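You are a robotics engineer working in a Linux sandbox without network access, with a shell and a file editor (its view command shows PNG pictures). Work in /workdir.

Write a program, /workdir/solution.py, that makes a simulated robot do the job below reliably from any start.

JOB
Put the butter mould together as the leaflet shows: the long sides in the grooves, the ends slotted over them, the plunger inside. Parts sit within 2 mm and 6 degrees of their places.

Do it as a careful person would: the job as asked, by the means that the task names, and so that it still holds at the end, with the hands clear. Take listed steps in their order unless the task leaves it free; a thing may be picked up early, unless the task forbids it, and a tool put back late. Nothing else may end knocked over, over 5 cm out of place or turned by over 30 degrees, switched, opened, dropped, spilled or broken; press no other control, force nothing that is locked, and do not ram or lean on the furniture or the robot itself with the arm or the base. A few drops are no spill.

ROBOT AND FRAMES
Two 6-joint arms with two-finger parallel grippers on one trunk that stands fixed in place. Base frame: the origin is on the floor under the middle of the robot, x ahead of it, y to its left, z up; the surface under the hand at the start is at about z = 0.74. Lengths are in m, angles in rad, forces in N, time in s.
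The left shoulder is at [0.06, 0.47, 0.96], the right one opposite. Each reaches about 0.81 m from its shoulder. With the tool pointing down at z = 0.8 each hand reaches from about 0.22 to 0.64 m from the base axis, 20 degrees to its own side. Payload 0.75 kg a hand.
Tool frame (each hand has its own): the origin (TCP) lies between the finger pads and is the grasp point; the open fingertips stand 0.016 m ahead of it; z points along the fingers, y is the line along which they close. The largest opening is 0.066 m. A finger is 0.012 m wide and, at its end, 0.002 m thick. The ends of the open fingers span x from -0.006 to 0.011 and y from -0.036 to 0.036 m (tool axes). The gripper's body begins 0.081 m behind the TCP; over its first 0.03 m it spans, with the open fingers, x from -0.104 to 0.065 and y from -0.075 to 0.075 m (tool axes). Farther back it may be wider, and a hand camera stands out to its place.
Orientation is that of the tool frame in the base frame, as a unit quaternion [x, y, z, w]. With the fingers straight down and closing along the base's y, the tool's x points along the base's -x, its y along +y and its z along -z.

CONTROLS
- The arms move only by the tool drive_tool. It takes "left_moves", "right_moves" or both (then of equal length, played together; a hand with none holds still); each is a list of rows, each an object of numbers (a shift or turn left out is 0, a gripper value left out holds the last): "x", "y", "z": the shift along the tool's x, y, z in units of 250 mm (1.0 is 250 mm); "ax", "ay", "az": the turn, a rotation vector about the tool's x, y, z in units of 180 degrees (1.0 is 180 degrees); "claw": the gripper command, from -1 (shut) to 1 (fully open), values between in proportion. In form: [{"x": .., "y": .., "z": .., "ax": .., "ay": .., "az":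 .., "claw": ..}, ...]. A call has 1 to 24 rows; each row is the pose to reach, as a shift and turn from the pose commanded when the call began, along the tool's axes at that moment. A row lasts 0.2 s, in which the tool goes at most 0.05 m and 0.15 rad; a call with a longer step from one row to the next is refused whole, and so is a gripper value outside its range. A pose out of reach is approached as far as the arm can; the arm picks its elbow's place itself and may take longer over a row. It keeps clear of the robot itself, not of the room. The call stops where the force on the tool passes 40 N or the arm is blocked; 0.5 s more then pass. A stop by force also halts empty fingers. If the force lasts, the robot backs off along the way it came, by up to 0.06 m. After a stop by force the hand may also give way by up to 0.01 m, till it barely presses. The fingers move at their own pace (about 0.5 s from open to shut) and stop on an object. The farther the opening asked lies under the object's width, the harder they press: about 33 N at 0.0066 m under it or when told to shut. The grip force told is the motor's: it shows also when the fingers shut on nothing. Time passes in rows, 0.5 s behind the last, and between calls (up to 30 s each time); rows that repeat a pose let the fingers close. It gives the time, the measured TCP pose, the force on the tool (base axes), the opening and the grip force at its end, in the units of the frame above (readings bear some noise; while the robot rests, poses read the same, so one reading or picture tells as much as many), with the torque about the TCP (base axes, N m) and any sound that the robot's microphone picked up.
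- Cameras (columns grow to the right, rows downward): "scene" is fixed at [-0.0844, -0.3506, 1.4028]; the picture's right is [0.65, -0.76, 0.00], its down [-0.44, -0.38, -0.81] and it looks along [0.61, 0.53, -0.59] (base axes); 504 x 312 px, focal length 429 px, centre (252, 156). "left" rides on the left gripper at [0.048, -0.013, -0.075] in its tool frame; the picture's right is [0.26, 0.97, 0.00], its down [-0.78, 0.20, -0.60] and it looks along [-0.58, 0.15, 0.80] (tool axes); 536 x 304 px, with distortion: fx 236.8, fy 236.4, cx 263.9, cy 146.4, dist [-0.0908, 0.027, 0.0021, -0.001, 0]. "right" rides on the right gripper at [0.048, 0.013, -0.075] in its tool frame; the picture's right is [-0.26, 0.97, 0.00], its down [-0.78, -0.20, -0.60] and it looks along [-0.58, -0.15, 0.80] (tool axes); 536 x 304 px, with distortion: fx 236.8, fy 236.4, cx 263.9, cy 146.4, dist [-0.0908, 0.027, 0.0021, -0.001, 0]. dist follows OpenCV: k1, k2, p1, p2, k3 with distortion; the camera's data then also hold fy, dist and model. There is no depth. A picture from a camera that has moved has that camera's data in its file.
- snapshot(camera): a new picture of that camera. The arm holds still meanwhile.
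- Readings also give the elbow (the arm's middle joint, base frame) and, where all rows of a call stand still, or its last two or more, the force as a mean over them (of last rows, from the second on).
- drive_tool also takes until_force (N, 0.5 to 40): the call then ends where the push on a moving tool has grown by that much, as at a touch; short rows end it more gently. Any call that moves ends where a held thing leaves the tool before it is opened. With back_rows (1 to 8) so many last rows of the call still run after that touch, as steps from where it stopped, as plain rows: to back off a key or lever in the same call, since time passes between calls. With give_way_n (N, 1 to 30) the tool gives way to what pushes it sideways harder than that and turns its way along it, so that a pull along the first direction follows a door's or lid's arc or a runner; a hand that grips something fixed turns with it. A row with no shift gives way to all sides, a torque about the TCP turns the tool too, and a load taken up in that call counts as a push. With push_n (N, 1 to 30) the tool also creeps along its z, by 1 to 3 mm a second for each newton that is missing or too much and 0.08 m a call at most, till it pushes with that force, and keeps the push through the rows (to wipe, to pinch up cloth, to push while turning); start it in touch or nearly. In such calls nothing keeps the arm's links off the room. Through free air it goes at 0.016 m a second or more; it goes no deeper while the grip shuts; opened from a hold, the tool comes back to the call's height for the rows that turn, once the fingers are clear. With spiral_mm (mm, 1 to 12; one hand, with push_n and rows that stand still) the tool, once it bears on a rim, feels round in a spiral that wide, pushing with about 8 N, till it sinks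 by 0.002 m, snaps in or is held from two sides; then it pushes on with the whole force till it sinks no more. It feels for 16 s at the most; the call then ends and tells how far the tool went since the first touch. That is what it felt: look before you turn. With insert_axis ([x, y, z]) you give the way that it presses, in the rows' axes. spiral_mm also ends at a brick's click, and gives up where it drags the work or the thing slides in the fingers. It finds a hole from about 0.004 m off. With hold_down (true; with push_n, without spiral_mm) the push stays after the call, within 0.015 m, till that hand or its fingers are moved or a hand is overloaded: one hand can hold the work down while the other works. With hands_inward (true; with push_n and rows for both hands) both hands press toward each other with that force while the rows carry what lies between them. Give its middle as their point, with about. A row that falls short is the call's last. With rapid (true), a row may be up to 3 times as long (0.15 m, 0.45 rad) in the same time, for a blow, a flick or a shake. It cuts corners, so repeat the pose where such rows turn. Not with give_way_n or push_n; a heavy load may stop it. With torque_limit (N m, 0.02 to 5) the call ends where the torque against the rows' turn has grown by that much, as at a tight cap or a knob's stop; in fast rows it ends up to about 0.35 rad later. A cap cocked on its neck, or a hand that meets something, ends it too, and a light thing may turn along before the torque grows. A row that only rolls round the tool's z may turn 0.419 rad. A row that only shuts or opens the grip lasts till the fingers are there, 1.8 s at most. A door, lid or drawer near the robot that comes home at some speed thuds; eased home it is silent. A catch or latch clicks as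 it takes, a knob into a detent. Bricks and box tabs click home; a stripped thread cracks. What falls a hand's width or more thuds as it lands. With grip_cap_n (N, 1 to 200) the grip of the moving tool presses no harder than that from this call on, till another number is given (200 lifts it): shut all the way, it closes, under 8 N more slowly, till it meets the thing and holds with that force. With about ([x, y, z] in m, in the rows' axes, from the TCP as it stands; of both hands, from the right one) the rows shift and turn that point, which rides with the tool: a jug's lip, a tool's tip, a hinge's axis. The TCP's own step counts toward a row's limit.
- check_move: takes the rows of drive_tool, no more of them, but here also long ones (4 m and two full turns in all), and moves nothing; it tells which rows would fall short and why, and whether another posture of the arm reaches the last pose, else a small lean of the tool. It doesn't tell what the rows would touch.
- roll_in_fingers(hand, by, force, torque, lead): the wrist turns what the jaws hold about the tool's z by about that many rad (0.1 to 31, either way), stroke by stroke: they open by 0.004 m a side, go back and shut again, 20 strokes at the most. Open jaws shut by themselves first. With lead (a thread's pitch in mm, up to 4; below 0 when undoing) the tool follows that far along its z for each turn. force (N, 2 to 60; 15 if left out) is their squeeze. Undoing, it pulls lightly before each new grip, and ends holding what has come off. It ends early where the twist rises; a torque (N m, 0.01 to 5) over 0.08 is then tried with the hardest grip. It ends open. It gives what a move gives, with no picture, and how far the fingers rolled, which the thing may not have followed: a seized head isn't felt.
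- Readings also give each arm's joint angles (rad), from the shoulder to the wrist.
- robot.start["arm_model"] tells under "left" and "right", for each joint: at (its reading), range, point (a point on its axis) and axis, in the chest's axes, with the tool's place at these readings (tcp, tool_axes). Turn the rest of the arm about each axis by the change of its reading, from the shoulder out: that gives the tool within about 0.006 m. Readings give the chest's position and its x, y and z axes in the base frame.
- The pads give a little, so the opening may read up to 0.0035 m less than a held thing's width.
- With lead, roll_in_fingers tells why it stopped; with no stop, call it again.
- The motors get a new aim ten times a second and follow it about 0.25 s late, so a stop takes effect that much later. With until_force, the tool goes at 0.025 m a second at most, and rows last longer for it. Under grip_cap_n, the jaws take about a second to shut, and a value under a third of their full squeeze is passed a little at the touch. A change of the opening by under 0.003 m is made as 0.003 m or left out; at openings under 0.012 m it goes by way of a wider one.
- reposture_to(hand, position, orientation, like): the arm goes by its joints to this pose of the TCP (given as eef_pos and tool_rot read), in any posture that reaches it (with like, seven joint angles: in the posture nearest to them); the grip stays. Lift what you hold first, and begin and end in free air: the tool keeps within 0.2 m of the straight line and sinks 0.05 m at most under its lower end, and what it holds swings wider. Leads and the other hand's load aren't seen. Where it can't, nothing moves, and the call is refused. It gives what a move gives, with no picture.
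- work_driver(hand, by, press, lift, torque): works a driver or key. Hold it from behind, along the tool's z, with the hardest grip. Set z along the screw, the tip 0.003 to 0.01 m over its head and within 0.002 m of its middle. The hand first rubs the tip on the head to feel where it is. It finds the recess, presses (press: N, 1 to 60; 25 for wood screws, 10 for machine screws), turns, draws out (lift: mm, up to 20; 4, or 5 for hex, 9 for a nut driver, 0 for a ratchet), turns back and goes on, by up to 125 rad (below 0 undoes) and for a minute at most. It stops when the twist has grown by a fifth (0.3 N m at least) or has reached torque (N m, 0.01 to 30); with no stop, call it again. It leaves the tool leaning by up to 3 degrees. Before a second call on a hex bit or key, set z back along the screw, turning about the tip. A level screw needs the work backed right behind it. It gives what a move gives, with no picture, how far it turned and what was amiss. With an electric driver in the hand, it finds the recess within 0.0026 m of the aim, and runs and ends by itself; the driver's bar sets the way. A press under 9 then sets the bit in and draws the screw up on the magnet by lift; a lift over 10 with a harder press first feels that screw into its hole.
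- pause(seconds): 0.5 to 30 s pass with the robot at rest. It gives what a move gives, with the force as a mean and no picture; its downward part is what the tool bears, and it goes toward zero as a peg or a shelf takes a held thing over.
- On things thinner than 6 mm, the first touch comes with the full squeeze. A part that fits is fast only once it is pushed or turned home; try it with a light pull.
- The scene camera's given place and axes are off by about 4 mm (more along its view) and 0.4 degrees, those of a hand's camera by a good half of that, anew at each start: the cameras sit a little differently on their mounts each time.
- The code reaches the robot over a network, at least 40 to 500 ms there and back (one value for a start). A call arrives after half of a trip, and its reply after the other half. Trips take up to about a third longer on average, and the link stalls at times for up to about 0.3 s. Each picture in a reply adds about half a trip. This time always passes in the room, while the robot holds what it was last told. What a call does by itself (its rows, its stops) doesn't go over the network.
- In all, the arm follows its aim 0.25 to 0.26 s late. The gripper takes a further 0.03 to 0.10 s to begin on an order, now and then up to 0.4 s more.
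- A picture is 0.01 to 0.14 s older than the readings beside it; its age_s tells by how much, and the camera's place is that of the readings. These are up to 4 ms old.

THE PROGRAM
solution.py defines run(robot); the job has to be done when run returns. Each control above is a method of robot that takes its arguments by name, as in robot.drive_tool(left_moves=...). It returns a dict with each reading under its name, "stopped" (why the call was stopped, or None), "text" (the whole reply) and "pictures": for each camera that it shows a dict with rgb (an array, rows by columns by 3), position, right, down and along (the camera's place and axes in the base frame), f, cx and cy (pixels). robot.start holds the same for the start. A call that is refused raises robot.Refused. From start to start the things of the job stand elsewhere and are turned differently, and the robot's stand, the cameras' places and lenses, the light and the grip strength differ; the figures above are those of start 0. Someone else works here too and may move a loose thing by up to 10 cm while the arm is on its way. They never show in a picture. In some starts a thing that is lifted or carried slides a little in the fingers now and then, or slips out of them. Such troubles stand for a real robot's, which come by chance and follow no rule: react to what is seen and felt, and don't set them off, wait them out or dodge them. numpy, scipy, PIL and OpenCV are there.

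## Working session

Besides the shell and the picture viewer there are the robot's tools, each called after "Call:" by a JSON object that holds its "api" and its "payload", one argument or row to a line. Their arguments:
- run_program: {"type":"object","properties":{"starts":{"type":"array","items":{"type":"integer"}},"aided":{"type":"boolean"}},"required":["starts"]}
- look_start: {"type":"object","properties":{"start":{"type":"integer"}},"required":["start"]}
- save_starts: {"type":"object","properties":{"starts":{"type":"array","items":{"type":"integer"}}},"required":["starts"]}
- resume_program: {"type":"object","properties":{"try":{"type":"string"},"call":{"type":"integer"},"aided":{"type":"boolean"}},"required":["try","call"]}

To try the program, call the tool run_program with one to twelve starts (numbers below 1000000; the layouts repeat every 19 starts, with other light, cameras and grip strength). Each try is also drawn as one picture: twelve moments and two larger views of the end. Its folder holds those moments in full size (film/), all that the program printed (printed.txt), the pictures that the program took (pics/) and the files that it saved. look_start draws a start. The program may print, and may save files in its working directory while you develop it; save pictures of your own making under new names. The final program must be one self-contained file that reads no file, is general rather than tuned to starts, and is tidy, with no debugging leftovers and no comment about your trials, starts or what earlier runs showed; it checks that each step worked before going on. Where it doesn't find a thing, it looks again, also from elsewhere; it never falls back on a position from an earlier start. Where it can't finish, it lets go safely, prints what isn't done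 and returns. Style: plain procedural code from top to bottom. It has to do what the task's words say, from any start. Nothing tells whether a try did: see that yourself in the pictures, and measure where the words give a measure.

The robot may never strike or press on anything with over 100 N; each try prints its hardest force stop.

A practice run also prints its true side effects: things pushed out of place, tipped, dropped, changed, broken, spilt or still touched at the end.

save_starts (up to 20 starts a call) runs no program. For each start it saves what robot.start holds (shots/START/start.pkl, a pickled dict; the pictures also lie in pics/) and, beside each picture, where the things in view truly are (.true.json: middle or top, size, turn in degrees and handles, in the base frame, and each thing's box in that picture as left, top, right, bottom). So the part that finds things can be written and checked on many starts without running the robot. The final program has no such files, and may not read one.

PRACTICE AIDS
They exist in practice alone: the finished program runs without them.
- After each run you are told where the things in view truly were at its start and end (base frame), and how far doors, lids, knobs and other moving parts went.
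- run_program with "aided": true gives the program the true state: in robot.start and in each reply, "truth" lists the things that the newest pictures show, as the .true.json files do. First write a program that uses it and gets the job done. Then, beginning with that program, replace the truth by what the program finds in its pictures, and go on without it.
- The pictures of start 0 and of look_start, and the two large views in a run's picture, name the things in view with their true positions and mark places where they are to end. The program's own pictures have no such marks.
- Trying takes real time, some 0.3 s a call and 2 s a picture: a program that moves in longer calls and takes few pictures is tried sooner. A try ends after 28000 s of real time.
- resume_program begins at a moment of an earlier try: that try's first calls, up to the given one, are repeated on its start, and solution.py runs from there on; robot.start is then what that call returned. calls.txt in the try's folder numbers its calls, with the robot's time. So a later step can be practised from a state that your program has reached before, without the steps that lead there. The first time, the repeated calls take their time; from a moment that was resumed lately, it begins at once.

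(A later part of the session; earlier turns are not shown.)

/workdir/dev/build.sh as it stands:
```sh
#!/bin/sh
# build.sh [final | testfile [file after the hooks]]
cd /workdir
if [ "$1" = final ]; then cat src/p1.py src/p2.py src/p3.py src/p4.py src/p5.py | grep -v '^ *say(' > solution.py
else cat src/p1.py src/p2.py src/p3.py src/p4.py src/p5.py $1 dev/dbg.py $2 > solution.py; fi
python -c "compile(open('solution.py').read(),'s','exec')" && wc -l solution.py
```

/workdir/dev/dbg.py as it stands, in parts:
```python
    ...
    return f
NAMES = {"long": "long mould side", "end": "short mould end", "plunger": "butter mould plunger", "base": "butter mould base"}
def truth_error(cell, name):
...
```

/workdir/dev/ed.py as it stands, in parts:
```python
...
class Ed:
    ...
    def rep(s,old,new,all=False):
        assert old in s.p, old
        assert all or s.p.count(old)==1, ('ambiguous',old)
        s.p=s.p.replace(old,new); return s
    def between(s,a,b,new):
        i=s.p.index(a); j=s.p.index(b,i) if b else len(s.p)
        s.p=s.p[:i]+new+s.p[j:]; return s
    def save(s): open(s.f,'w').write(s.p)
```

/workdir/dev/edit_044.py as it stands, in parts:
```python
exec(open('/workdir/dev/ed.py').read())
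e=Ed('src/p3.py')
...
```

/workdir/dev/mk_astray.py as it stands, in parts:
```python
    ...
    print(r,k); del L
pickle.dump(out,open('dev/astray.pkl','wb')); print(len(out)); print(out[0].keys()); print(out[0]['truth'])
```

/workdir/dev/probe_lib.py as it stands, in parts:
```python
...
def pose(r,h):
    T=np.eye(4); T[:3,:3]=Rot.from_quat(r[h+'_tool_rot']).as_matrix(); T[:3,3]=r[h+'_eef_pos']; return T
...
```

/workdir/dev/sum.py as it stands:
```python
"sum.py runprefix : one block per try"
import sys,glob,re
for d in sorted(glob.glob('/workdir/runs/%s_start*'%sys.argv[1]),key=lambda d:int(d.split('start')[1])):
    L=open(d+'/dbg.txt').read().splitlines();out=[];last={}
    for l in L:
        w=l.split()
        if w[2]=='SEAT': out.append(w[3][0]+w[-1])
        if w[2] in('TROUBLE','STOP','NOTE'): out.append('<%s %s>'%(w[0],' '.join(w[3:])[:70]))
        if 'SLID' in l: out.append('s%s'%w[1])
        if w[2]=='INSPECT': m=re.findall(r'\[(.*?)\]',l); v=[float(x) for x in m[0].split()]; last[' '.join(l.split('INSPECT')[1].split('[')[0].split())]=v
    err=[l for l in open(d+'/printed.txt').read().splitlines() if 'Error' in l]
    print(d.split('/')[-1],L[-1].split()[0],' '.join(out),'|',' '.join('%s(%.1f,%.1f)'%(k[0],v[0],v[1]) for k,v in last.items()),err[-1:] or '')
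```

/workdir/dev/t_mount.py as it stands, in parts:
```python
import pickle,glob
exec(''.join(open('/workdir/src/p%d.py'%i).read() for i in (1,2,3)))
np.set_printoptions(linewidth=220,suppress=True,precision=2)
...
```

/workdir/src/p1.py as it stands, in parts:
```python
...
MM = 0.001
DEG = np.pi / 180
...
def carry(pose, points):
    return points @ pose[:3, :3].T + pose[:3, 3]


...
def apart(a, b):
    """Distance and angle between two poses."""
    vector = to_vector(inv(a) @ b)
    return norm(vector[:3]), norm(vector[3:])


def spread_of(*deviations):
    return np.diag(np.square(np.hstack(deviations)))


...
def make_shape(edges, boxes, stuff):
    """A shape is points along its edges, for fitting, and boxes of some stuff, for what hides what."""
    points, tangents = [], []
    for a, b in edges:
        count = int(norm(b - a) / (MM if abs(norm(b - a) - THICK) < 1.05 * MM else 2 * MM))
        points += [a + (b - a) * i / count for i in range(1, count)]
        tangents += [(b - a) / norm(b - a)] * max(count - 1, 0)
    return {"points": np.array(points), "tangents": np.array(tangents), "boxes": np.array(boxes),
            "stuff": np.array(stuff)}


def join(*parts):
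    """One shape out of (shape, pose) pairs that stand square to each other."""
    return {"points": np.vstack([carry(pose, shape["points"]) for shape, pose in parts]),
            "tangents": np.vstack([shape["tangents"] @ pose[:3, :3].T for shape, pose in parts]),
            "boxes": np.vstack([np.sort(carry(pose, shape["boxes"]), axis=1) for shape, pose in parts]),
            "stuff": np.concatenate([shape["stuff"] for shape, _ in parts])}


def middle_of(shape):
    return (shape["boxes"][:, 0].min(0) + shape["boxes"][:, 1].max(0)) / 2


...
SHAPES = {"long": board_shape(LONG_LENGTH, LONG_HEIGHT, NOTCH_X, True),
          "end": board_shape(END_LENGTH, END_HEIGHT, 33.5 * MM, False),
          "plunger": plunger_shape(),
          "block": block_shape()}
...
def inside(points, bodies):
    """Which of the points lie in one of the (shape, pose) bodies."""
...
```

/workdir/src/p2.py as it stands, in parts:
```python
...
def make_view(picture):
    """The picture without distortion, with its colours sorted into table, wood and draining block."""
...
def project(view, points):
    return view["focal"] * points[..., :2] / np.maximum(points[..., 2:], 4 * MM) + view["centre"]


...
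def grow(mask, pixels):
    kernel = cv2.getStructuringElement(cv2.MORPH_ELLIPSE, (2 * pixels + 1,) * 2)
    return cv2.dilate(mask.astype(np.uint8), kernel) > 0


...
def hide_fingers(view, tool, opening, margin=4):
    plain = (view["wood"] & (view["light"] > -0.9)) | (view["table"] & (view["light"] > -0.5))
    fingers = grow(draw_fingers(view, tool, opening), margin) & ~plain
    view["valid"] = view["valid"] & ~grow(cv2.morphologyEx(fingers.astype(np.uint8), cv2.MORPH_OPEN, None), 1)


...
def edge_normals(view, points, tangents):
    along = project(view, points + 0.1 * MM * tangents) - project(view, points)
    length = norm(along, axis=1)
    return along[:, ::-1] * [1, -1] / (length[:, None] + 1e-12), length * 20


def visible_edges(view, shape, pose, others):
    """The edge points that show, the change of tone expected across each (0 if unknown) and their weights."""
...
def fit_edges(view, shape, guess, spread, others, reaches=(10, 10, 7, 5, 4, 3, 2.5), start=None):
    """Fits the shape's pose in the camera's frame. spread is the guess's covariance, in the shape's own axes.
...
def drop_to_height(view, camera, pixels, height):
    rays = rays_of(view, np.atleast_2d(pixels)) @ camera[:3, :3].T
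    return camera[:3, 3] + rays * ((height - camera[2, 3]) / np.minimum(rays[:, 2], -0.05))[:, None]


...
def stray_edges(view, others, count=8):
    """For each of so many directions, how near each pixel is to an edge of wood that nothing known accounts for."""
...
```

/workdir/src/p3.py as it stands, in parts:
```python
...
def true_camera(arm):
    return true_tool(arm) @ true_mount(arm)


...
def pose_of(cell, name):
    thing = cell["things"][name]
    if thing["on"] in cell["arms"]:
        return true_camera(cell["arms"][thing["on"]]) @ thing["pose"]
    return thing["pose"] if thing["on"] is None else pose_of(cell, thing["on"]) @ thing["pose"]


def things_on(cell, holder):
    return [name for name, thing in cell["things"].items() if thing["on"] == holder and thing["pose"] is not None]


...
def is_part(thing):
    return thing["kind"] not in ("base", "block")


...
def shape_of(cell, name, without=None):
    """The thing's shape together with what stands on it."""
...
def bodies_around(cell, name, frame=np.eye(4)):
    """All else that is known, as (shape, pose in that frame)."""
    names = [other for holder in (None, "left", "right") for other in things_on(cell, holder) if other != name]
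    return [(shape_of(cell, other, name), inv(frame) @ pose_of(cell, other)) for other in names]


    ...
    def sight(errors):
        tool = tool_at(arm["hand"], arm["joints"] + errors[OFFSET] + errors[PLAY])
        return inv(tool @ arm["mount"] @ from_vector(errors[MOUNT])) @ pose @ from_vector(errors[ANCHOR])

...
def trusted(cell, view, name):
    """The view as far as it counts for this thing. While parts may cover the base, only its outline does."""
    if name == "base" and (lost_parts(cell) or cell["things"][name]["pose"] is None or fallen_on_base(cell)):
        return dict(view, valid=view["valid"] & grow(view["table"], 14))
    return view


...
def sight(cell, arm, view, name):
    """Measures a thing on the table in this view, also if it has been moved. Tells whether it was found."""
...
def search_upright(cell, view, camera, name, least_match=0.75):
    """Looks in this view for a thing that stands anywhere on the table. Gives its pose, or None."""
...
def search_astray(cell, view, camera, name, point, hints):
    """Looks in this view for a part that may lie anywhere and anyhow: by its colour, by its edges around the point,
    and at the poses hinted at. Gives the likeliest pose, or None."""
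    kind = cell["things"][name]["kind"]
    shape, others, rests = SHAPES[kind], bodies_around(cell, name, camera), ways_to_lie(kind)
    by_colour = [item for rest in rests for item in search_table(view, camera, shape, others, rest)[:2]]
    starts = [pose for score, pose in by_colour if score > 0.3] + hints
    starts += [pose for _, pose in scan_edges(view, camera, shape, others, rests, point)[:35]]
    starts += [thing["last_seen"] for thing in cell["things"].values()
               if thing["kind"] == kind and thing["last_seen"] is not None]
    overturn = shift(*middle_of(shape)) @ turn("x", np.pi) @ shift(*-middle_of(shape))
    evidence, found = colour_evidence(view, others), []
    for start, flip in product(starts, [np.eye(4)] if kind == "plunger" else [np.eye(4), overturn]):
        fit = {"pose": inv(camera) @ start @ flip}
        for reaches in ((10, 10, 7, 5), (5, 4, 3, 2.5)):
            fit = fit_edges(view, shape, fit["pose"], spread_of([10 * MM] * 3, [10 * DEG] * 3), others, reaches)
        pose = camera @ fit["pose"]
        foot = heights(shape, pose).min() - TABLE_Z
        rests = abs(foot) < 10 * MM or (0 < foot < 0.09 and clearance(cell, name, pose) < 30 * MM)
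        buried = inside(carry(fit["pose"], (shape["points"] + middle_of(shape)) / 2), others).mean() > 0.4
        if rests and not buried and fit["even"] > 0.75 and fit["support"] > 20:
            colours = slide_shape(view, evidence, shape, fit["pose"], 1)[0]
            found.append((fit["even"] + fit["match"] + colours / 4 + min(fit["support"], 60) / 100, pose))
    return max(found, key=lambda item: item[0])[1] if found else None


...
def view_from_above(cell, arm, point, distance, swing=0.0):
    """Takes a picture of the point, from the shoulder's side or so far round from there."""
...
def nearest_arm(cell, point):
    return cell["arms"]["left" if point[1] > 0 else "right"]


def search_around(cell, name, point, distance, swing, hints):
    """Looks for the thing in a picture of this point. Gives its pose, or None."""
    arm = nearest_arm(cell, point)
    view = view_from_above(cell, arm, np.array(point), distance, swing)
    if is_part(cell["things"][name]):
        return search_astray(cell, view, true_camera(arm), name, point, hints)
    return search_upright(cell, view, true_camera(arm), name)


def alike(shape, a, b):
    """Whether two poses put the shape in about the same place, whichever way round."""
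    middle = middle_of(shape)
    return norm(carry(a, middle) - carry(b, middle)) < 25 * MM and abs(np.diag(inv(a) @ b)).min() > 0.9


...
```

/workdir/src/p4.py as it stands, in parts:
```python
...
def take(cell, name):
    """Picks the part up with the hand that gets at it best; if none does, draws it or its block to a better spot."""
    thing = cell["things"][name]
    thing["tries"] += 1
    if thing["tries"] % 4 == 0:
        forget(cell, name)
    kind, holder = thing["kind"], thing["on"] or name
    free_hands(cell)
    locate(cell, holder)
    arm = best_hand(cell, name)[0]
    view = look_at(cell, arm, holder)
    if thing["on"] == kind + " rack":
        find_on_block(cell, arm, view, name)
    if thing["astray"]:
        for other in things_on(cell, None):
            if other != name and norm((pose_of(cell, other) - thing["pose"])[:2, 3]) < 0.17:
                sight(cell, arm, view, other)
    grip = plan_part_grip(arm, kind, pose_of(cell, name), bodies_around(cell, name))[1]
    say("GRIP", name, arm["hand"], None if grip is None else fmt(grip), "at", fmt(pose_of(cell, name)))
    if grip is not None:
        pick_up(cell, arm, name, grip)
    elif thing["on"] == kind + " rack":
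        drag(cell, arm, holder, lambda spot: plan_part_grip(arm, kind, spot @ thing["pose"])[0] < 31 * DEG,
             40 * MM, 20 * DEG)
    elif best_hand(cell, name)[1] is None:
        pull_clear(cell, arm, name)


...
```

```bash
cd /workdir && cat dev/mk_astray.py && cat > dev/mk2.py <<'E'
import pickle,glob,lzma,cv2,numpy as np
D=[]
for f in sorted(glob.glob('runs/049_start*/log.pkl')):
    for e in pickle.load(open(f,'rb')):
        if 'astray' in e:
            p=dict(e['picture']); p['rgb']=cv2.imencode('.png',np.asarray(p['rgb'],np.uint8))[1]
            a=e['astray']; T=e['truth']
            D.append(dict(run=f.split('/')[1],n=e['n'],picture=p,fingers=e['fingers'],truth=T,name=a['name'],camera=a['camera'],things=a['things'],hints=a['hints'],point=a['point']))
print(len(D),{r:sum(d['run']==r for d in D) for r in sorted({d['run'] for d in D})})
pickle.dump(D,open('dev/astray2.pkl','wb'))
E
python dev/mk2.py; ls -la dev/astray2.pkl
cat > dev/t_cand.py <<'E'
"dump all candidates of search_astray with their features; base re-sighted first"
import pickle,sys,time
src=''.join(open('src/p%d.py'%i).read() for i in (1,2,3,4,5))
src=src.replace('''            found.append((fit["even"] + fit["match"] + colours / 4''','''            CAND.append(dict(pose=pose,even=fit["even"],match=fit["match"],support=fit["support"],colours=colours,foot=foot,novel=novel(view,shape,fit["pose"],others),bur=inside(carry(fit["pose"], (shape["points"] + middle_of(shape)) / 2), others).mean()))
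            found.append((fit["even"] + fit["match"] + colours / 4''')
def say(*a): pass
exec(src)
def novel(view,shape,pose,others):
    if 'near' not in view:
        view['near']=stray_edges(view,others)
        known=np.zeros_like(view['valid'])
        for i,(s,p) in enumerate(others):
            ch=visible_edges(view,s,p,others[:i]+others[i+1:])[0]; c,r=np.round(project(view,carry(p,s['points'][ch]))).astype(int).T; known[r,c]=True
        view['known']=grow(known,3)
    near=view['near']; chosen,change,w=visible_edges(view,shape,pose,others); pts=carry(pose,shape['points'][chosen])
    normals,_=edge_normals(view,pts,shape['tangents'][chosen]@pose[:3,:3].T)
    d=np.round(np.arctan2(*normals.T[::-1])*len(near)/np.pi).astype(int)%len(near); c,r=np.round(project(view,pts)).astype(int).T
    if w.sum()==0: return 0,0,1,0
    return np.average(near[d,r,c],weights=w), (near[d,r,c]*w).sum(), np.average(view['known'][r,c],weights=w), len(chosen)/len(shape['points'])
NAMES = {"long": "long mould side", "end": "short mould end", "plunger": "butter mould plunger"}
D=pickle.load(open('dev/astray2.pkl','rb'))+pickle.load(open('dev/astray.pkl','rb')); ALL=[]
for e in D:
    p=dict(e['picture'])
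    if np.asarray(p['rgb']).ndim<3: p['rgb']=cv2.imdecode(p['rgb'],1)
    view=make_view(p); hide_fingers(view,*e['fingers']); cell={'things':e['things'],'arms':{}}; camera=e['camera']; name=e['name']; kind=e['things'][name]['kind']
    if any(t['on'] in('left','right') for t in e['things'].values()) or e['things']['base']['pose'] is None: continue
    B=e['things']['base']['pose']; point=e.get('point',drop_to_height(view,camera,project(view,np.array([0,-.18,.984])),.79)[0]); re=''
    if norm(B[:2,3]-np.array(point)[:2])<.15:
        f=fit_edges(trusted(cell,view,'base'),shape_of(cell,'base'),inv(camera)@B,spread_of([4*MM]*3,[1*DEG]*3),bodies_around(cell,'base',camera))
        if f['match']>.55 and f['support']>20: re='%.1f'%(apart(f['pose'],inv(camera)@B)[0]/MM); camera=B@inv(f['pose'])
    CAND=[]; search_astray(cell,view,camera,name,point,e.get('hints',[]))
    known=[carry(pose_of(cell,n),middle_of(SHAPES[kind])) for n,th in e['things'].items() if th['kind']==kind and th['pose'] is not None and (th['on'] is None or e['things'][th['on']]['pose'] is not None)]
    T=[x for x in e['truth'] if x['name']==NAMES[kind] and all(norm(k-x['centre'])>0.015 for k in known)]
    px=[project(view,carry(inv(camera),np.array(x['centre']))) for x in T]
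    vis=any((p>[60,30]).all() and (p<[540,300]).all() and view['valid'][int(p[1]),int(p[0])] for p in px)
    for c in CAND: c['d']=min([norm(carry(c['pose'],middle_of(SHAPES[kind]))-x['centre']) for x in T]+[1])
    ALL.append(dict(run=e['run'],n=e['n'],kind=kind,vis=vis,cand=CAND)); pickle.dump(ALL,open('dev/cand_b.pkl','wb'))
    print(e['run'],e['n'],name,re,len(CAND),flush=True)
E
(nice python dev/t_cand.py > dev/t_cand.out 2>&1 &) ; sleep 45; cat dev/t_cand.out; dev/build.sh
```

```text
import pickle,glob,numpy as np
out=[]
for r in sorted(glob.glob('runs/045_*/log.pkl'))+['runs/044_start203/log.pkl']:
    L=pickle.load(open(r,'rb')); k=0
    for e in L:
        if 'astray' in e:
            k+=1
            if k<=14: out.append(dict(run=r.split('/')[1],n=e['n'],picture=e['picture'],fingers=e['fingers'],truth=e['truth'],**e['astray']))
    print(r,k); del L
pickle.dump(out,open('dev/astray.pkl','wb')); print(len(out)); print(out[0].keys()); print(out[0]['truth'])
146 {'049_start301': 94, '049_start304': 10, '049_start306': 4, '049_start307': 6, '049_start308': 8, '049_start309': 4, '049_start310': 6, '049_start311': 14}
-rw-r--r-- 1 agent agent 33927500 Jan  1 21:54 dev/astray2.pkl
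049_start301 42 end 2 6.9 10
049_start301 43 end 2 8.6 15
2109 solution.py
```

```bash
cd /workdir && python - <<'E'
exec(open('/workdir/dev/ed.py').read())
e=Ed('src/p3.py')
e.between('def search_around(cell','def alike(','''def sight_neighbours(cell, arm, view, name, point):
    """Measures the other things around the point, as far as they show."""
    for other in things_on(cell, None):
        if other != name and norm(pose_of(cell, other)[:2, 3] - point[:2]) < 0.17:
            sight(cell, arm, view, other)


def search_around(cell, name, point, distance, swing, hints):
    """Looks for the thing in a picture of this point. Gives its pose, or None."""
    arm = nearest_arm(cell, point)
    view = view_from_above(cell, arm, np.array(point), distance, swing)
    if is_part(cell["things"][name]):
        sight_neighbours(cell, arm, view, name, point)
        return search_astray(cell, view, true_camera(arm), name, point, hints)
    return search_upright(cell, view, true_camera(arm), name)


''')
e.save()
e=Ed('src/p4.py')
e.rep('''        for other in things_on(cell, None):
            if other != name and norm((pose_of(cell, other) - thing["pose"])[:2, 3]) < 0.17:
                sight(cell, arm, view, other)
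''','''        sight_neighbours(cell, arm, view, name, thing["pose"][:3, 3])
''')
e.save()
E
dev/build.sh
```

```text
2115 solution.py
```

Call:
{"api": "run_program", "payload": {
  "starts": [304,558,540,547,106,114,207,100,125,129,113,115],
  "aided": true
}}

```text
start 304: the program ran to its end; ended at 487 s after 298 calls; force stops 0; side effects: none; picture: runs/053_start304/film.png
truly, at the start (base frame, m): butter mould base middle [0.474, 0.153, 0.751], turned -119.0 degrees; long mould side middle [0.455, 0.6, 0.778], turned -18.0 degrees; short mould end middle [0.51, -0.124, 0.774], turned 18.0 degrees; long mould side middle [0.438, 0.547, 0.778], turned -18.0 degrees; short mould end middle [0.528, -0.177, 0.774], turned 18.0 degrees; butter mould plunger middle [0.509, 0.345, 0.783], turned 11.0 degrees; draining block middle [0.519, -0.151, 0.75], turned -72.0 degrees
truly, at the end (base frame, m): butter mould base middle [0.475, 0.152, 0.751], turned -119.0 degrees; long mould side middle [0.503, 0.136, 0.785], turned -119.0 degrees; short mould end middle [0.448, 0.103, 0.788], turned -29.0 degrees; long mould side middle [0.445, 0.167, 0.785], turned -119.0 degrees; short mould end middle [0.501, 0.2, 0.788], turned -29.0 degrees; butter mould plunger middle [0.474, 0.152, 0.805], turned 61.0 degrees; knurled brass nut middle [0.46, -0.55, 0.746], turned -90.0 degrees; new flame crown middle [0.5, -0.43, 0.747], turned -90.0 degrees; burnt flame crown middle [0.46, -0.64, 0.747], turned -90.0 degrees; pan support middle [0.6, -0.56, 0.759], turned -90.0 degrees; enamel burner cap middle [0.64, -0.42, 0.744], turned -90.0 degrees; draining block middle [0.519, -0.153, 0.75], turned -71.0 degrees
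The mould is together.
cpu 26 s, pictures 89

start 558: the program ran to its end; ended at 3928 s after 720 calls; force stops 0; side effects: bm side1 is still touched; picture: runs/053_start558/film.png
truly, at the start (base frame, m): butter mould base middle [0.492, 0.083, 0.751], turned -16.0 degrees; long mould side middle [0.585, 0.498, 0.778], turned 39.0 degrees; short mould end middle [0.561, -0.131, 0.774], turned -7.0 degrees; long mould side middle [0.62, 0.455, 0.778], turned 39.0 degrees; short mould end middle [0.554, -0.187, 0.774], turned -7.0 degrees; butter mould plunger middle [0.511, 0.23, 0.783], turned -9.0 degrees; draining block middle [0.558, -0.159, 0.75], turned -97.0 degrees; new flame crown middle [0.55, -0.48, 0.747], turned -90.0 degrees; draining block middle [0.603, 0.476, 0.75], turned -51.0 degrees
truly, at the end (base frame, m): butter mould base middle [0.419, 0.091, 0.751], turned -14.0 degrees; long mould side middle [0.594, 0.487, 0.778], turned 40.0 degrees; short mould end middle [0.561, -0.131, 0.774], turned -7.0 degrees; long mould side middle [0.381, 0.455, 0.995], turned -2.0 degrees; short mould end middle [0.554, -0.187, 0.774], turned -7.0 degrees; butter mould plunger middle [0.511, 0.23, 0.783], turned -9.0 degrees; knurled brass nut middle [0.51, -0.6, 0.746], turned -90.0 degrees; new flame crown middle [0.55, -0.48, 0.747], turned -90.0 degrees; draining block middle [0.613, 0.465, 0.75], turned -50.0 degrees; burnt flame crown middle [0.51, -0.69, 0.747], turned -90.0 degrees; pan support middle [0.65, -0.61, 0.759], turned -90.0 degrees; enamel burner cap middle [0.69, -0.47, 0.744], turned -90.0 degrees
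Trouble: the long rack can't be brought within reach
Trouble: the long rack has moved
Trouble: the long 1 wasn't found
Trouble: the long 1 is out of reach
Trouble: the long 1 is out of reach
Trouble: the long 1 is out of reach
Trouble: the long 1 is out of reach
Trouble: the long 1 is out of reach
Trouble: the long 1 is out of reach
Trouble: the long 1 is out of reach
Trouble: the long 1 is out of reach
Trouble: the long 1 is out of reach
Trouble: the long 1 is out of reach
Trouble: the long 1 is out of reach
Trouble: the long 1 wasn't found
Trouble: the fingers missed the long 1
Not done. Still to be put in: long, end, end, plunger
cpu 2646 s, pictures 252

start 540: the program ran to its end; ended at 541 s after 280 calls; force stops 0; side effects: none; picture: runs/053_start540/film.png
truly, at the start (base frame, m): butter mould base middle [0.484, 0.12, 0.751], turned -153.0 degrees; long mould side middle [0.539, 0.702, 0.778], turned -17.0 degrees; short mould end middle [0.618, -0.075, 0.774], turned -2.0 degrees; long mould side middle [0.522, 0.648, 0.778], turned -17.0 degrees; short mould end middle [0.616, -0.131, 0.774], turned -2.0 degrees; butter mould plunger middle [0.458, 0.489, 0.783], turned 179.0 degrees; new flame crown middle [0.5, -0.33, 0.747], turned -90.0 degrees; draining block middle [0.617, -0.103, 0.75], turned -92.0 degrees; draining block middle [0.531, 0.675, 0.75], turned -107.0 degrees; enamel burner cap middle [0.64, -0.32, 0.744], turned -90.0 degrees; knurled brass nut middle [0.46, -0.45, 0.746], turned -90.0 degrees; pan support middle [0.6, -0.46, 0.759], turned -90.0 degrees
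truly, at the end (base frame, m): butter mould base middle [0.463, 0.136, 0.751], turned -153.0 degrees; long mould side middle [0.478, 0.107, 0.785], turned 27.0 degrees; short mould end middle [0.414, 0.111, 0.788], turned 117.0 degrees; long mould side middle [0.448, 0.165, 0.785], turned 27.0 degrees; short mould end middle [0.512, 0.162, 0.789], turned 117.0 degrees; butter mould plunger middle [0.463, 0.137, 0.805], turned 27.0 degrees; knurled brass nut middle [0.46, -0.45, 0.746], turned -90.0 degrees; burnt flame crown middle [0.46, -0.54, 0.747], turned -90.0 degrees; pan support middle [0.6, -0.46, 0.759], turned -90.0 degrees; draining block middle [0.529, 0.673, 0.75], turned -106.0 degrees
The mould is together.
cpu 18 s, pictures 85

start 547: the program ran to its end; ended at 817 s after 409 calls; force stops 0; side effects: none; picture: runs/053_start547/film.png
truly, at the start (base frame, m): butter mould base middle [0.423, 0.073, 0.751], turned -113.0 degrees; long mould side middle [0.706, 0.482, 0.778], turned -38.0 degrees; short mould end middle [0.654, -0.253, 0.774], turned -27.0 degrees; long mould side middle [0.671, 0.438, 0.778], turned -38.0 degrees; short mould end middle [0.629, -0.303, 0.774], turned -27.0 degrees; butter mould plunger middle [0.58, 0.298, 0.783], turned 8.0 degrees; draining block middle [0.641, -0.278, 0.75], turned -117.0 degrees; new flame crown middle [0.5, -0.53, 0.747], turned -90.0 degrees
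truly, at the end (base frame, m): butter mould base middle [0.422, 0.078, 0.751], turned -113.0 degrees; long mould side middle [0.452, 0.065, 0.785], turned -113.0 degrees; short mould end middle [0.4, 0.027, 0.788], turned 158.0 degrees; long mould side middle [0.391, 0.09, 0.785], turned -113.0 degrees; short mould end middle [0.443, 0.128, 0.788], turned 157.0 degrees; butter mould plunger middle [0.422, 0.078, 0.805], turned 67.0 degrees; draining block middle [0.687, 0.459, 0.75], turned -128.0 degrees
Trouble: the long rack wasn't found
Trouble: the long rack wasn't found
Trouble: the base isn't as it was
The mould is together.
cpu 69 s, pictures 127

start 106: the program ran to its end; ended at 605 s after 335 calls; force stops 0; side effects: none; picture: runs/053_start106/film.png
truly, at the start (base frame, m): butter mould base middle [0.52, 0.123, 0.751], turned -150.0 degrees; long mould side middle [0.534, 0.541, 0.778], turned 15.0 degrees; short mould end middle [0.631, -0.07, 0.774], turned -24.0 degrees; long mould side middle [0.549, 0.487, 0.778], turned 15.0 degrees; short mould end middle [0.608, -0.121, 0.774], turned -24.0 degrees; butter mould plunger middle [0.549, 0.365, 0.783], turned 3.0 degrees; draining block middle [0.62, -0.096, 0.75], turned -114.0 degrees
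truly, at the end (base frame, m): butter mould base middle [0.481, 0.151, 0.751], turned -150.0 degrees; long mould side middle [0.464, 0.179, 0.785], turned 30.0 degrees; short mould end middle [0.433, 0.123, 0.789], turned 120.0 degrees; long mould side middle [0.497, 0.122, 0.785], turned 30.0 degrees; short mould end middle [0.528, 0.178, 0.788], turned 120.0 degrees; butter mould plunger middle [0.48, 0.15, 0.805], turned 30.0 degrees; knurled brass nut middle [0.46, -0.55, 0.746], turned -90.0 degrees; new flame crown middle [0.5, -0.43, 0.747], turned -90.0 degrees; burnt flame crown middle [0.46, -0.64, 0.747], turned -90.0 degrees; pan support middle [0.6, -0.56, 0.759], turned -90.0 degrees; enamel burner cap middle [0.64, -0.42, 0.744], turned -90.0 degrees
The mould is together.
cpu 25 s, pictures 101

start 114: the program ran to its end; ended at 755 s after 392 calls; force stops 0; side effects: none; picture: runs/053_start114/film.png
truly, at the start (base frame, m): butter mould base middle [0.474, 0.153, 0.751], turned -119.0 degrees; long mould side middle [0.455, 0.6, 0.778], turned -18.0 degrees; short mould end middle [0.51, -0.124, 0.774], turned 18.0 degrees; long mould side middle [0.438, 0.547, 0.778], turned -18.0 degrees; short mould end middle [0.528, -0.177, 0.774], turned 18.0 degrees; butter mould plunger middle [0.509, 0.345, 0.783], turned 11.0 degrees; draining block middle [0.519, -0.151, 0.75], turned -72.0 degrees; leaflet middle [0.748, 0.189, 0.873], turned -88.0 degrees
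truly, at the end (base frame, m): butter mould base middle [0.474, 0.153, 0.751], turned -119.0 degrees; long mould side middle [0.502, 0.137, 0.785], turned -120.0 degrees; short mould end middle [0.447, 0.106, 0.788], turned 151.0 degrees; long mould side middle [0.445, 0.17, 0.785], turned -119.0 degrees; short mould end middle [0.501, 0.202, 0.788], turned 151.0 degrees; butter mould plunger middle [0.474, 0.154, 0.805], turned 61.0 degrees; knurled brass nut middle [0.46, -0.55, 0.746], turned -90.0 degrees; draining block middle [0.446, 0.572, 0.75], turned -107.0 degrees; new flame crown middle [0.5, -0.43, 0.747], turned -90.0 degrees; burnt flame crown middle [0.46, -0.64, 0.747], turned -90.0 degrees; pan support middle [0.6, -0.56, 0.759], turned -90.0 degrees; enamel burner cap middle [0.64, -0.42, 0.744], turned -90.0 degrees; draining block middle [0.519, -0.151, 0.75], turned -71.0 degrees
Trouble: the left arm was stopped: stopped in row 7 (left hand): the held thing left the tool; the commanded pose is now the measured one
Trouble: the left arm was stopped: stopped in row 6 (left hand): the held thing left the tool; the commanded pose is now the measured one
The mould is together.
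cpu 104 s, pictures 118

start 207: the program ran to its end; ended at 549 s after 345 calls; force stops 0; side effects: none; picture: runs/053_start207/film.png
truly, at the start (base frame, m): butter mould base middle [0.526, 0.188, 0.751], turned 21.0 degrees; long mould side middle [0.462, 0.578, 0.778], turned 40.0 degrees; short mould end middle [0.677, -0.193, 0.774], turned -34.0 degrees; long mould side middle [0.498, 0.534, 0.778], turned 40.0 degrees; short mould end middle [0.646, -0.239, 0.774], turned -34.0 degrees; butter mould plunger middle [0.608, 0.454, 0.783], turned 87.0 degrees; burnt flame crown middle [0.46, -0.64, 0.747], turned -90.0 degrees; knurled brass nut middle [0.46, -0.55, 0.746], turned -90.0 degrees; pan support middle [0.6, -0.56, 0.759], turned -90.0 degrees; new flame crown middle [0.5, -0.43, 0.747], turned -90.0 degrees
truly, at the end (base frame, m): butter mould base middle [0.465, 0.165, 0.751], turned 21.0 degrees; long mould side middle [0.452, 0.196, 0.785], turned 21.0 degrees; short mould end middle [0.413, 0.145, 0.789], turned 111.0 degrees; long mould side middle [0.476, 0.134, 0.785], turned 21.0 degrees; short mould end middle [0.516, 0.186, 0.789], turned 112.0 degrees; butter mould plunger middle [0.464, 0.165, 0.805], turned 21.0 degrees; knurled brass nut middle [0.46, -0.55, 0.746], turned -90.0 degrees; new flame crown middle [0.5, -0.43, 0.747], turned -90.0 degrees; burnt flame crown middle [0.46, -0.64, 0.747], turned -90.0 degrees; pan support middle [0.6, -0.56, 0.759], turned -90.0 degrees; enamel burner cap middle [0.64, -0.42, 0.744], turned -90.0 degrees
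Trouble: the base has moved
The mould is together.
cpu 26 s, pictures 106

start 100: the program ran to its end; ended at 554 s after 308 calls; force stops 0; side effects: none; picture: runs/053_start100/film.png
truly, at the start (base frame, m): butter mould base middle [0.536, 0.156, 0.751], turned -108.0 degrees; long mould side middle [0.557, 0.538, 0.778], turned 29.0 degrees; short mould end middle [0.603, -0.221, 0.774], turned -13.0 degrees; long mould side middle [0.584, 0.489, 0.778], turned 29.0 degrees; short mould end middle [0.591, -0.276, 0.774], turned -13.0 degrees; butter mould plunger middle [0.535, 0.386, 0.783], turned 3.0 degrees; draining block middle [0.597, -0.249, 0.75], turned -103.0 degrees; new flame crown middle [0.55, -0.48, 0.747], turned -90.0 degrees
truly, at the end (base frame, m): butter mould base middle [0.506, 0.173, 0.751], turned -108.0 degrees; long mould side middle [0.474, 0.183, 0.785], turned -108.0 degrees; short mould end middle [0.489, 0.12, 0.788], turned -18.0 degrees; long mould side middle [0.537, 0.163, 0.785], turned -108.0 degrees; short mould end middle [0.522, 0.225, 0.788], turned 163.0 degrees; butter mould plunger middle [0.505, 0.174, 0.805], turned 73.0 degrees; knurled brass nut middle [0.51, -0.6, 0.746], turned -90.0 degrees; new flame crown middle [0.55, -0.48, 0.747], turned -90.0 degrees; burnt flame crown middle [0.51, -0.69, 0.747], turned -90.0 degrees; pan support middle [0.65, -0.61, 0.759], turned -90.0 degrees; draining block middle [0.596, -0.251, 0.75], turned -103.0 degrees; enamel burner cap middle [0.69, -0.47, 0.744], turned -90.0 degrees
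The mould is together.
cpu 23 s, pictures 91

start 125: the program ran to its end; ended at 702 s after 354 calls; force stops 0; side effects: none; picture: runs/053_start125/film.png
truly, at the start (base frame, m): butter mould base middle [0.52, 0.123, 0.751], turned -150.0 degrees; long mould side middle [0.534, 0.541, 0.778], turned 15.0 degrees; short mould end middle [0.631, -0.07, 0.774], turned -24.0 degrees; long mould side middle [0.549, 0.487, 0.778], turned 15.0 degrees; short mould end middle [0.608, -0.121, 0.774], turned -24.0 degrees; butter mould plunger middle [0.549, 0.365, 0.783], turned 3.0 degrees; draining block middle [0.62, -0.096, 0.75], turned -114.0 degrees
truly, at the end (base frame, m): butter mould base middle [0.516, 0.191, 0.751], turned -149.0 degrees; long mould side middle [0.499, 0.22, 0.785], turned 31.0 degrees; short mould end middle [0.469, 0.163, 0.788], turned 121.0 degrees; long mould side middle [0.533, 0.163, 0.785], turned 31.0 degrees; short mould end middle [0.563, 0.22, 0.788], turned 121.0 degrees; butter mould plunger middle [0.517, 0.191, 0.805], turned 31.0 degrees; knurled brass nut middle [0.46, -0.55, 0.746], turned -90.0 degrees; new flame crown middle [0.5, -0.43, 0.747], turned -90.0 degrees; burnt flame crown middle [0.46, -0.64, 0.747], turned -90.0 degrees; pan support middle [0.6, -0.56, 0.759], turned -90.0 degrees; enamel burner cap middle [0.64, -0.42, 0.744], turned -90.0 degrees
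Trouble: the base has moved
Trouble: the end 2 can't be put in with this grip
Trouble: the right arm was stopped: stopped in row 19 (right hand): the held thing left the tool; the commanded pose is now the measured one
The mould is together.
cpu 64 s, pictures 103

start 129: the program ran to its end; ended at 1017 s after 484 calls; force stops 0; side effects: none; picture: runs/053_start129/film.png
truly, at the start (base frame, m): butter mould base middle [0.423, 0.073, 0.751], turned -113.0 degrees; long mould side middle [0.706, 0.482, 0.778], turned -38.0 degrees; short mould end middle [0.654, -0.253, 0.774], turned -27.0 degrees; long mould side middle [0.671, 0.438, 0.778], turned -38.0 degrees; short mould end middle [0.629, -0.303, 0.774], turned -27.0 degrees; butter mould plunger middle [0.58, 0.298, 0.783], turned 8.0 degrees; draining block middle [0.641, -0.278, 0.75], turned -117.0 degrees
truly, at the end (base frame, m): butter mould base middle [0.423, 0.073, 0.751], turned -113.0 degrees; long mould side middle [0.453, 0.061, 0.785], turned -113.0 degrees; short mould end middle [0.402, 0.023, 0.788], turned 157.0 degrees; long mould side middle [0.392, 0.086, 0.785], turned -113.0 degrees; short mould end middle [0.444, 0.124, 0.788], turned 157.0 degrees; butter mould plunger middle [0.423, 0.073, 0.805], turned 67.0 degrees; new flame crown middle [0.5, -0.53, 0.747], turned -90.0 degrees; knurled brass nut middle [0.46, -0.65, 0.746], turned -90.0 degrees; burnt flame crown middle [0.46, -0.74, 0.747], turned -90.0 degrees; enamel burner cap middle [0.64, -0.52, 0.744], turned -90.0 degrees; pan support middle [0.6, -0.66, 0.759], turned -90.0 degrees; draining block middle [0.64, -0.28, 0.75], turned -117.0 degrees; draining block middle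 [0.687, 0.459, 0.75], turned -128.0 degrees
Trouble: the left arm was stopped: stopped in row 6 (left hand): the held thing left the tool; the commanded pose is now the measured one
Trouble: the fingers missed the long 1
Trouble: the long 1 has moved
Trouble: the long 1 has moved
The mould is together.
cpu 174 s, pictures 146

start 113: the program ran to its end; ended at 524 s after 320 calls; force stops 0; side effects: none; picture: runs/053_start113/film.png
truly, at the start (base frame, m): butter mould base middle [0.556, 0.113, 0.751], turned 124.0 degrees; long mould side middle [0.566, 0.57, 0.778], turned -31.0 degrees; short mould end middle [0.558, -0.155, 0.774], turned -28.0 degrees; long mould side middle [0.537, 0.522, 0.778], turned -31.0 degrees; short mould end middle [0.532, -0.204, 0.774], turned -28.0 degrees; butter mould plunger middle [0.54, 0.359, 0.783], turned 143.0 degrees; draining block middle [0.545, -0.179, 0.75], turned -118.0 degrees; leaflet middle [0.806, 0.223, 0.873], turned -85.0 degrees
truly, at the end (base frame, m): butter mould base middle [0.473, 0.173, 0.751], turned 125.0 degrees; long mould side middle [0.446, 0.154, 0.785], turned -55.0 degrees; short mould end middle [0.441, 0.218, 0.788], turned -145.0 degrees; long mould side middle [0.5, 0.192, 0.785], turned -55.0 degrees; short mould end middle [0.504, 0.127, 0.789], turned -145.0 degrees; butter mould plunger middle [0.473, 0.173, 0.805], turned 125.0 degrees; draining block middle [0.55, 0.545, 0.75], turned -120.0 degrees
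The mould is together.
cpu 25 s, pictures 99

start 115: the program ran to its end; ended at 491 s after 294 calls; force stops 0; side effects: none; picture: runs/053_start115/film.png
truly, at the start (base frame, m): butter mould base middle [0.553, 0.09, 0.751], turned 127.0 degrees; long mould side middle [0.51, 0.559, 0.778], turned 2.0 degrees; short mould end middle [0.601, -0.206, 0.774], turned -30.0 degrees; long mould side middle [0.512, 0.503, 0.778], turned 2.0 degrees; short mould end middle [0.573, -0.254, 0.774], turned -30.0 degrees; butter mould plunger middle [0.637, 0.357, 0.783], turned 32.0 degrees; draining block middle [0.587, -0.23, 0.75], turned -120.0 degrees; draining block middle [0.511, 0.531, 0.75], turned -88.0 degrees; enamel burner cap middle [0.69, -0.47, 0.744], turned -90.0 degrees; knurled brass nut middle [0.51, -0.6, 0.746], turned -90.0 degrees; pan support middle [0.65, -0.61, 0.759], turned -90.0 degrees
truly, at the end (base frame, m): butter mould base middle [0.456, 0.166, 0.751], turned 127.0 degrees; long mould side middle [0.43, 0.145, 0.785], turned -53.0 degrees; short mould end middle [0.423, 0.209, 0.788], turned -142.0 degrees; long mould side middle [0.482, 0.185, 0.785], turned -52.0 degrees; short mould end middle [0.49, 0.121, 0.788], turned -143.0 degrees; butter mould plunger middle [0.456, 0.165, 0.805], turned 127.0 degrees; draining block middle [0.511, 0.531, 0.75], turned -88.0 degrees; new flame crown middle [0.55, -0.48, 0.747], turned -90.0 degrees; knurled brass nut middle [0.51, -0.6, 0.746], turned -90.0 degrees; pan support middle [0.65, -0.61, 0.759], turned -90.0 degrees; draining block middle [0.586, -0.231, 0.75], turned -120.0 degrees; enamel burner cap middle [0.69, -0.47, 0.744], turned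 -90.0 degrees
The mould is together.
cpu 25 s, pictures 88
```

```bash
cd /workdir; python dev/sum.py 053 | cut -c1-330; tail -2 dev/t_cand.out; grep -vE "^c[0-9]+ p[0-9]+ (DOWN|HOVER|VIEW)" runs/053_start558/dbg.txt | cut -c1-170 | head -70
```

```text
053_start100 c308 sp17 l6.2 l-0.7 sp28 sp29 l-0.6 e0.1 e0.1 p-0.0 <c290 true up plunger [-1.08 -1.09 0. ]> | l(-0.6,-0.2) l(-0.5,-0.4) e(-0.2,0.3) e(-0.1,0.7) p(0.3,0.3) 
053_start106 c335 l2.6 l0.1 e0.5 e0.2 p-0.1 <c273 true up plunger [0.3 1.05 0. ]> <c297 true up plunger [-0.64 0.94 0. ]> <c313 true up plunger [-1.11 1.18 0. ]> | l(-0.3,0.5) l(-0.7,0.7) e(0.7,0.1) e(1.1,0.1) p(-0.6,0.3) 
053_start113 c320 l0.1 sp30 l-0.7 e-0.4 e0.5 p-0.4 <c282 true up plunger [ 0.4 -1.1 0. ]> <c301 true up plunger [-0.47 -1.14 0. ]> | l(0.8,-0.8) l(-0.1,-0.4) e(-1.2,-0.5) e(-1.1,-0.1) p(0.1,-0.7) 
053_start114 c392 sp7 sp10 l-1.1 sp19 l-0.2 sp36 <c110 stopped in row 7 (left hand): the held thing left the tool; the comman> <c110 the left arm was stopped: stopped in row 7 (left hand): the held thing> <c131 found end 2 [336.6 -23.0 738.8 | -0.34 -0.20 54.08]> sp52 e24.8 e30.2 e25.8 e24.1 <c231 let slide [-0.37 0.42 23.8 0.18
053_start115 c294 sp10 l-0.7 sp22 sp27 l-1.1 sp43 sp46 sp47 sp50 e25.5 <c153 let slide [ 1.64 -0.2 22.96 -0.12 -2.6 -0.24]> sp58 sp63 sp64 e0.0 p0.0 <c275 true up plunger [ 0.6 -1.1 0. ]> | l(0.6,-0.1) l(0.6,-0.3) e(-0.1,-1.1) e(0.0,-0.6) p(0.3,-0.1) 
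053_start125 c354 <c11 the base has moved> sp17 l-0.2 l-0.3 sp44 sp46 <c149 the end 2 can't be put in with this grip> sp55 e25.5 <c193 let slide [ 0.7 0.06 25.24 0.65 -0.22 0.24]> <c227 stopped in row 19 (right hand): the held thing left the tool; the comm> <c227 the right arm was stopped: stopped in row 19 (right hand): the hel
053_start129 c484 sp8 l-1.4 <c48 stopped in row 6 (left hand): the held thing left the tool; the comman> <c48 the left arm was stopped: stopped in row 6 (left hand): the held thing> <c67 found long 1 [648.9 527.9 759.8 | 21.82 109.49 102.59]> <c107 the fingers missed the long 1> <c139 the long 1 has moved> <c172 the long 1 has m
053_start207 c345 <c11 the base has moved> l6.0 l-0.1 l6.1 l-0.3 e-0.2 e0.3 p-0.4 | l(-0.5,0.5) l(-0.3,0.7) e(0.6,0.5) e(1.1,0.1) p(-0.5,0.3) 
053_start304 c298 sp11 l5.6 sp15 l5.6 l-1.4 sp30 l9.5 l0.9 e0.7 e-0.1 p-0.5 | l(-0.6,-0.2) l(-0.5,-0.1) e(-0.1,0.2) e(-0.2,0.7) p(0.3,0.3) 
053_start540 c280 sp10 l6.0 l-0.3 l-0.0 e26.2 <c148 let slide [-0.11 0.53 26.22 -0.21 0.02 0.07]> e0.1 p-0.5 | l(-0.1,0.2) l(-0.6,0.7) e(-0.1,0.1) e(0.8,-1.0) p(1.1,0.4) 
053_start547 c409 <c29 the long rack wasn't found> <c61 the long rack wasn't found> <c69 the base isn't as it was> <c97 found base [419.3 99.0 740.0 | 0.00 0.00 62.20]> <c105 found long rack [696.6 466.0 740.0 | 0.00 0.00 -41.66]> l0.3 l1.1 l-0.3 e0.6 <c258 true up end 2 [-0.51 1.59 -0. ]> e0.0 p0.1 | l(-0.5,-0.3) l(-0.0,-0.0) e
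053_start558 c720 <c31 the long rack can't be brought within reach> <c51 the long rack has moved> sp18 <c74 found long 1 [588.2 508.2 748.6 | -4.28 12.72 -137.19]> <c85 found long 1 [587.5 508.4 748.6 | -4.24 12.60 -137.13]> <c96 found long 1 [586.8 508.0 749.2 | -4.62 12.21 -137.46]> <c153 found long 1 [587.9 506.8 743.3 | 11.0
044_start203 4 plunger 3.2 9
044_start203 5 plunger 2.2 18
c7 p2 sight left base ok fits 2 m0.98 s388 z1.7 moved [-1.2 -5.0 0.0 | 0.00 -0.00 1.73]
c7 p2 CHECKPOINT inspect
c9 p3 sight left base ok fits 1 m0.99 s244 z1.2 moved [-0.5 -0.0 0.0 | 0.00 0.00 0.61]
c11 p4 sight left base ok fits 1 m0.92 s188 z1.2 moved [-0.3 0.5 -0.0 | 0.00 0.00 0.17]
c13 p5 sight left base ok fits 1 m0.91 s181 z0.3 moved [-0.1 0.2 -0.0 | 0.00 0.00 0.09]
c21 p6 sight left base ok fits 1 m0.99 s342 z0.9 moved [2.9 1.3 0.0 | -0.00 0.00 -0.11]
c21 p6 CHECKPOINT inspect
c21 p6 CHECKPOINT fetch long 2
c21 p6 CHECKPOINT take long 2
c25 p7 sight right long rack FAILED fits 5 m0.52 s133 z0.9 moved [-0.0 0.0 0.0 | 0.00 0.00 0.00]
c27 p8 sight right long rack ok fits 4 m0.92 s44 z1.0 moved [-51.3 617.5 0.0 | 0.00 0.00 46.91]
c29 p9 sight right long rack ok fits 2 m0.87 s58 z1.8 moved [23.3 -1.2 0.0 | -0.00 -0.00 -2.13]
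c31 p10 sight right long rack ok fits 1 m0.89 s52 z0.5 moved [0.8 -0.9 -0.0 | -0.00 0.00 -0.15]
c31 p10 part long 2 ok e0.84 s18 moved [0.0 -0.1 -0.0 | 0.02 -0.00 -0.03] true-est [-5. 27. -0.] tilt 0
c31 p10 GRIP long 2 right None at [589.6 470.8 748.0 | -0.00 -0.00 41.51]
c31 p10 TROUBLE the long rack can't be brought within reach
c31 p10 CHECKPOINT recover
c43 p11 sight left base ok fits 1 m1.00 s346 z0.6 moved [0.3 0.3 0.0 | 0.00 0.00 -0.08]
c43 p11 CHECKPOINT inspect
c43 p11 CHECKPOINT fetch long 1
c43 p11 CHECKPOINT take long 1
c45 p12 sight left long rack ok fits 2 m0.95 s183 z3.4 moved [19.0 -10.9 -0.0 | -0.01 -0.01 -0.31]
c47 p13 sight left long rack ok fits 1 m0.94 s165 z1.1 moved [0.5 -1.1 -0.0 | -0.00 -0.00 0.17]
c47 p13 part long 1 ok e0.94 s72 moved [0.0 0.1 -0.0 | 0.10 0.03 0.05] true-est [ 10. -19.   0.] tilt 0
c47 p13 GRIP long 1 left None at [575.1 516.7 748.0 | -0.00 -0.01 41.37]
c49 p14 sight left long rack ok fits 1 m0.99 s63 z0.4 moved [0.0 0.0 0.0 | -0.00 0.00 -0.06]
c51 p15 sight left long rack FAILED fits 4 m0.03 s2 z0.3 moved [0.0 -0.0 0.0 | 0.00 0.00 -0.00]
c51 p15 TROUBLE the long rack has moved
c51 p15 CHECKPOINT recover
c61 p16 sight left base ok fits 1 m0.98 s348 z0.7 moved [-3.6 1.0 -0.0 | -0.00 0.00 -0.13]
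c61 p16 CHECKPOINT inspect
c61 p16 CHECKPOINT fetch long 1
c61 p16 CHECKPOINT take long 1
c63 p17 sight left long rack FAILED fits 5 m0.57 s115 z0.7 moved [0.0 -0.0 0.0 | 0.00 0.00 -0.00]
c65 p18 sight left long rack ok fits 5 m0.70 s126 z2.1 moved [2.1 -12.7 -0.0 | -0.00 -0.01 0.89]
c65 p18 part long 1 SLID(0.20/18) e0.97 s80 moved [0.3 1.2 0.2 | 11.04 -0.02 0.11] true-est [ 13. -25.   0.] tilt 11
c65 p18 sight left long rack ok fits 1 m0.95 s97 z0.5 moved [-0.5 0.0 0.0 | -0.00 -0.00 -0.01]
c65 p18 sight left end rack FAILED fits 5 m0.53 s46 z0.4 moved [-0.0 -0.0 0.0 | 0.00 0.00 0.00]
c65 p18 GRIP long 1 left None at [584.1 509.4 748.2 | 10.54 4.03 42.19]
c68 p18 CHECKPOINT take long 1
c70 p19 sight left long rack ok fits 1 m0.89 s89 z0.6 moved [2.0 -0.9 -0.0 | -0.00 -0.00 -0.12]
c70 p19 sight left end rack FAILED fits 5 m0.43 s53 z0.2 moved [-0.0 -0.0 0.0 | 0.00 0.00 0.00]
c70 p19 SEARCH long 1  False False ['[598. 483. 778.] yaw 40.0 tilt 11', '[631. 443. 778.] yaw 40.0 tilt 0'] 16s
c72 p20 sight left long rack ok fits 1 m0.94 s109 z0.9 moved [-2.3 -0.4 0.0 | -0.00 -0.01 0.08]
c72 p20 sight left end rack FAILED fits 5 m0.55 s87 z0.6 moved [-0.0 -0.0 0.0 | 0.00 0.00 0.00]
c72 p20 SEARCH long 1  e0.81 s87 [585.2 503.9 767.1 | 10.45 3.23 42.02] true-est [  9. -16. -19.] tilt 11  14s
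c74 p21 sight left long rack ok fits 1 m0.89 s103 z0.9 moved [2.9 -1.9 -0.0 | -0.00 -0.00 -0.03]
c74 p21 sight left end rack FAILED fits 5 m0.41 s55 z0.2 moved [-0.0 -0.0 0.0 | 0.00 0.00 0.00]
c74 p21 SEARCH long 1 hint e0.95 s101 [588.2 508.2 748.6 | -4.28 12.72 -137.19] true-est [  6. -21.  -0.] tilt 11  17s
c74 p21 NOTE found long 1 [588.2 508.2 748.6 | -4.28 12.72 -137.19]
c76 p22 sight left long 1 ok fits 1 m0.97 s109 z0.3 moved [1.0 -1.5 -0.4 | -0.17 -0.39 -0.21]
c76 p22 sight left long rack ok fits 1 m0.94 s102 z0.7 moved [-0.5 1.8 0.0 | -0.01 -0.00 -0.18]
c76 p22 sight left end rack FAILED fits 5 m0.73 s35 z0.3 moved [-0.0 -0.0 0.0 | 0.00 0.00 0.00]
c76 p22 GRIP long 1 left None at [586.4 508.7 748.5 | -4.85 12.74 -137.34]
c79 p22 CHECKPOINT take long 1
c81 p23 sight left long rack ok fits 1 m0.89 s94 z0.4 moved [-0.3 0.4 0.0 | -0.00 -0.00 0.14]
c81 p23 sight left end rack FAILED fits 5 m0.36 s45 z0.2 moved [-0.0 -0.0 0.0 | 0.00 0.00 0.00]
c81 p23 SEARCH long 1  False False ['[598. 483. 778.] yaw 40.0 tilt 11', '[631. 443. 778.] yaw 40.0 tilt 0'] 14s
c83 p24 sight left long rack ok fits 1 m0.95 s115 z0.8 moved [-2.2 -0.2 0.0 | -0.00 -0.01 0.09]
c83 p24 sight left end rack FAILED fits 5 m0.51 s69 z4.9 moved [-0.0 -0.0 0.0 | 0.00 0.00 0.00]
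c83 p24 SEARCH long 1  e0.81 s86 [585.0 504.3 767.0 | -3.96 13.56 -137.35] true-est [ 10. -17. -18.] tilt 11  11s
c85 p25 sight left long rack ok fits 1 m0.90 s105 z0.8 moved [2.5 -1.5 -0.0 | -0.00 -0.00 0.04]
c85 p25 sight left end rack FAILED fits 5 m0.41 s55 z0.2 moved [-0.0 -0.0 0.0 | 0.00 0.00 0.00]
c85 p25 SEARCH long 1 hint e0.95 s101 [587.5 508.4 748.6 | -4.24 12.60 -137.13] true-est [  7. -21.  -0.] tilt 11  19s
c85 p25 NOTE found long 1 [587.5 508.4 748.6 | -4.24 12.60 -137.13]
c87 p26 sight left long 1 ok fits 1 m0.96 s109 z0.2 moved [0.5 -1.3 -0.2 | -0.27 -0.42 -0.23]
c87 p26 sight left long rack ok fits 1 m0.94 s103 z0.5 moved [-0.1 1.2 0.0 | -0.00 -0.00 -0.11]
c87 p26 sight left end rack FAILED fits 5 m0.66 s30 z0.2 moved [-0.0 -0.0 0.0 | 0.00 0.00 0.00]
c87 p26 GRIP long 1 left None at [586.2 509.1 748.6 | -4.90 12.73 -137.30]
c90 p26 CHECKPOINT take long 1
```

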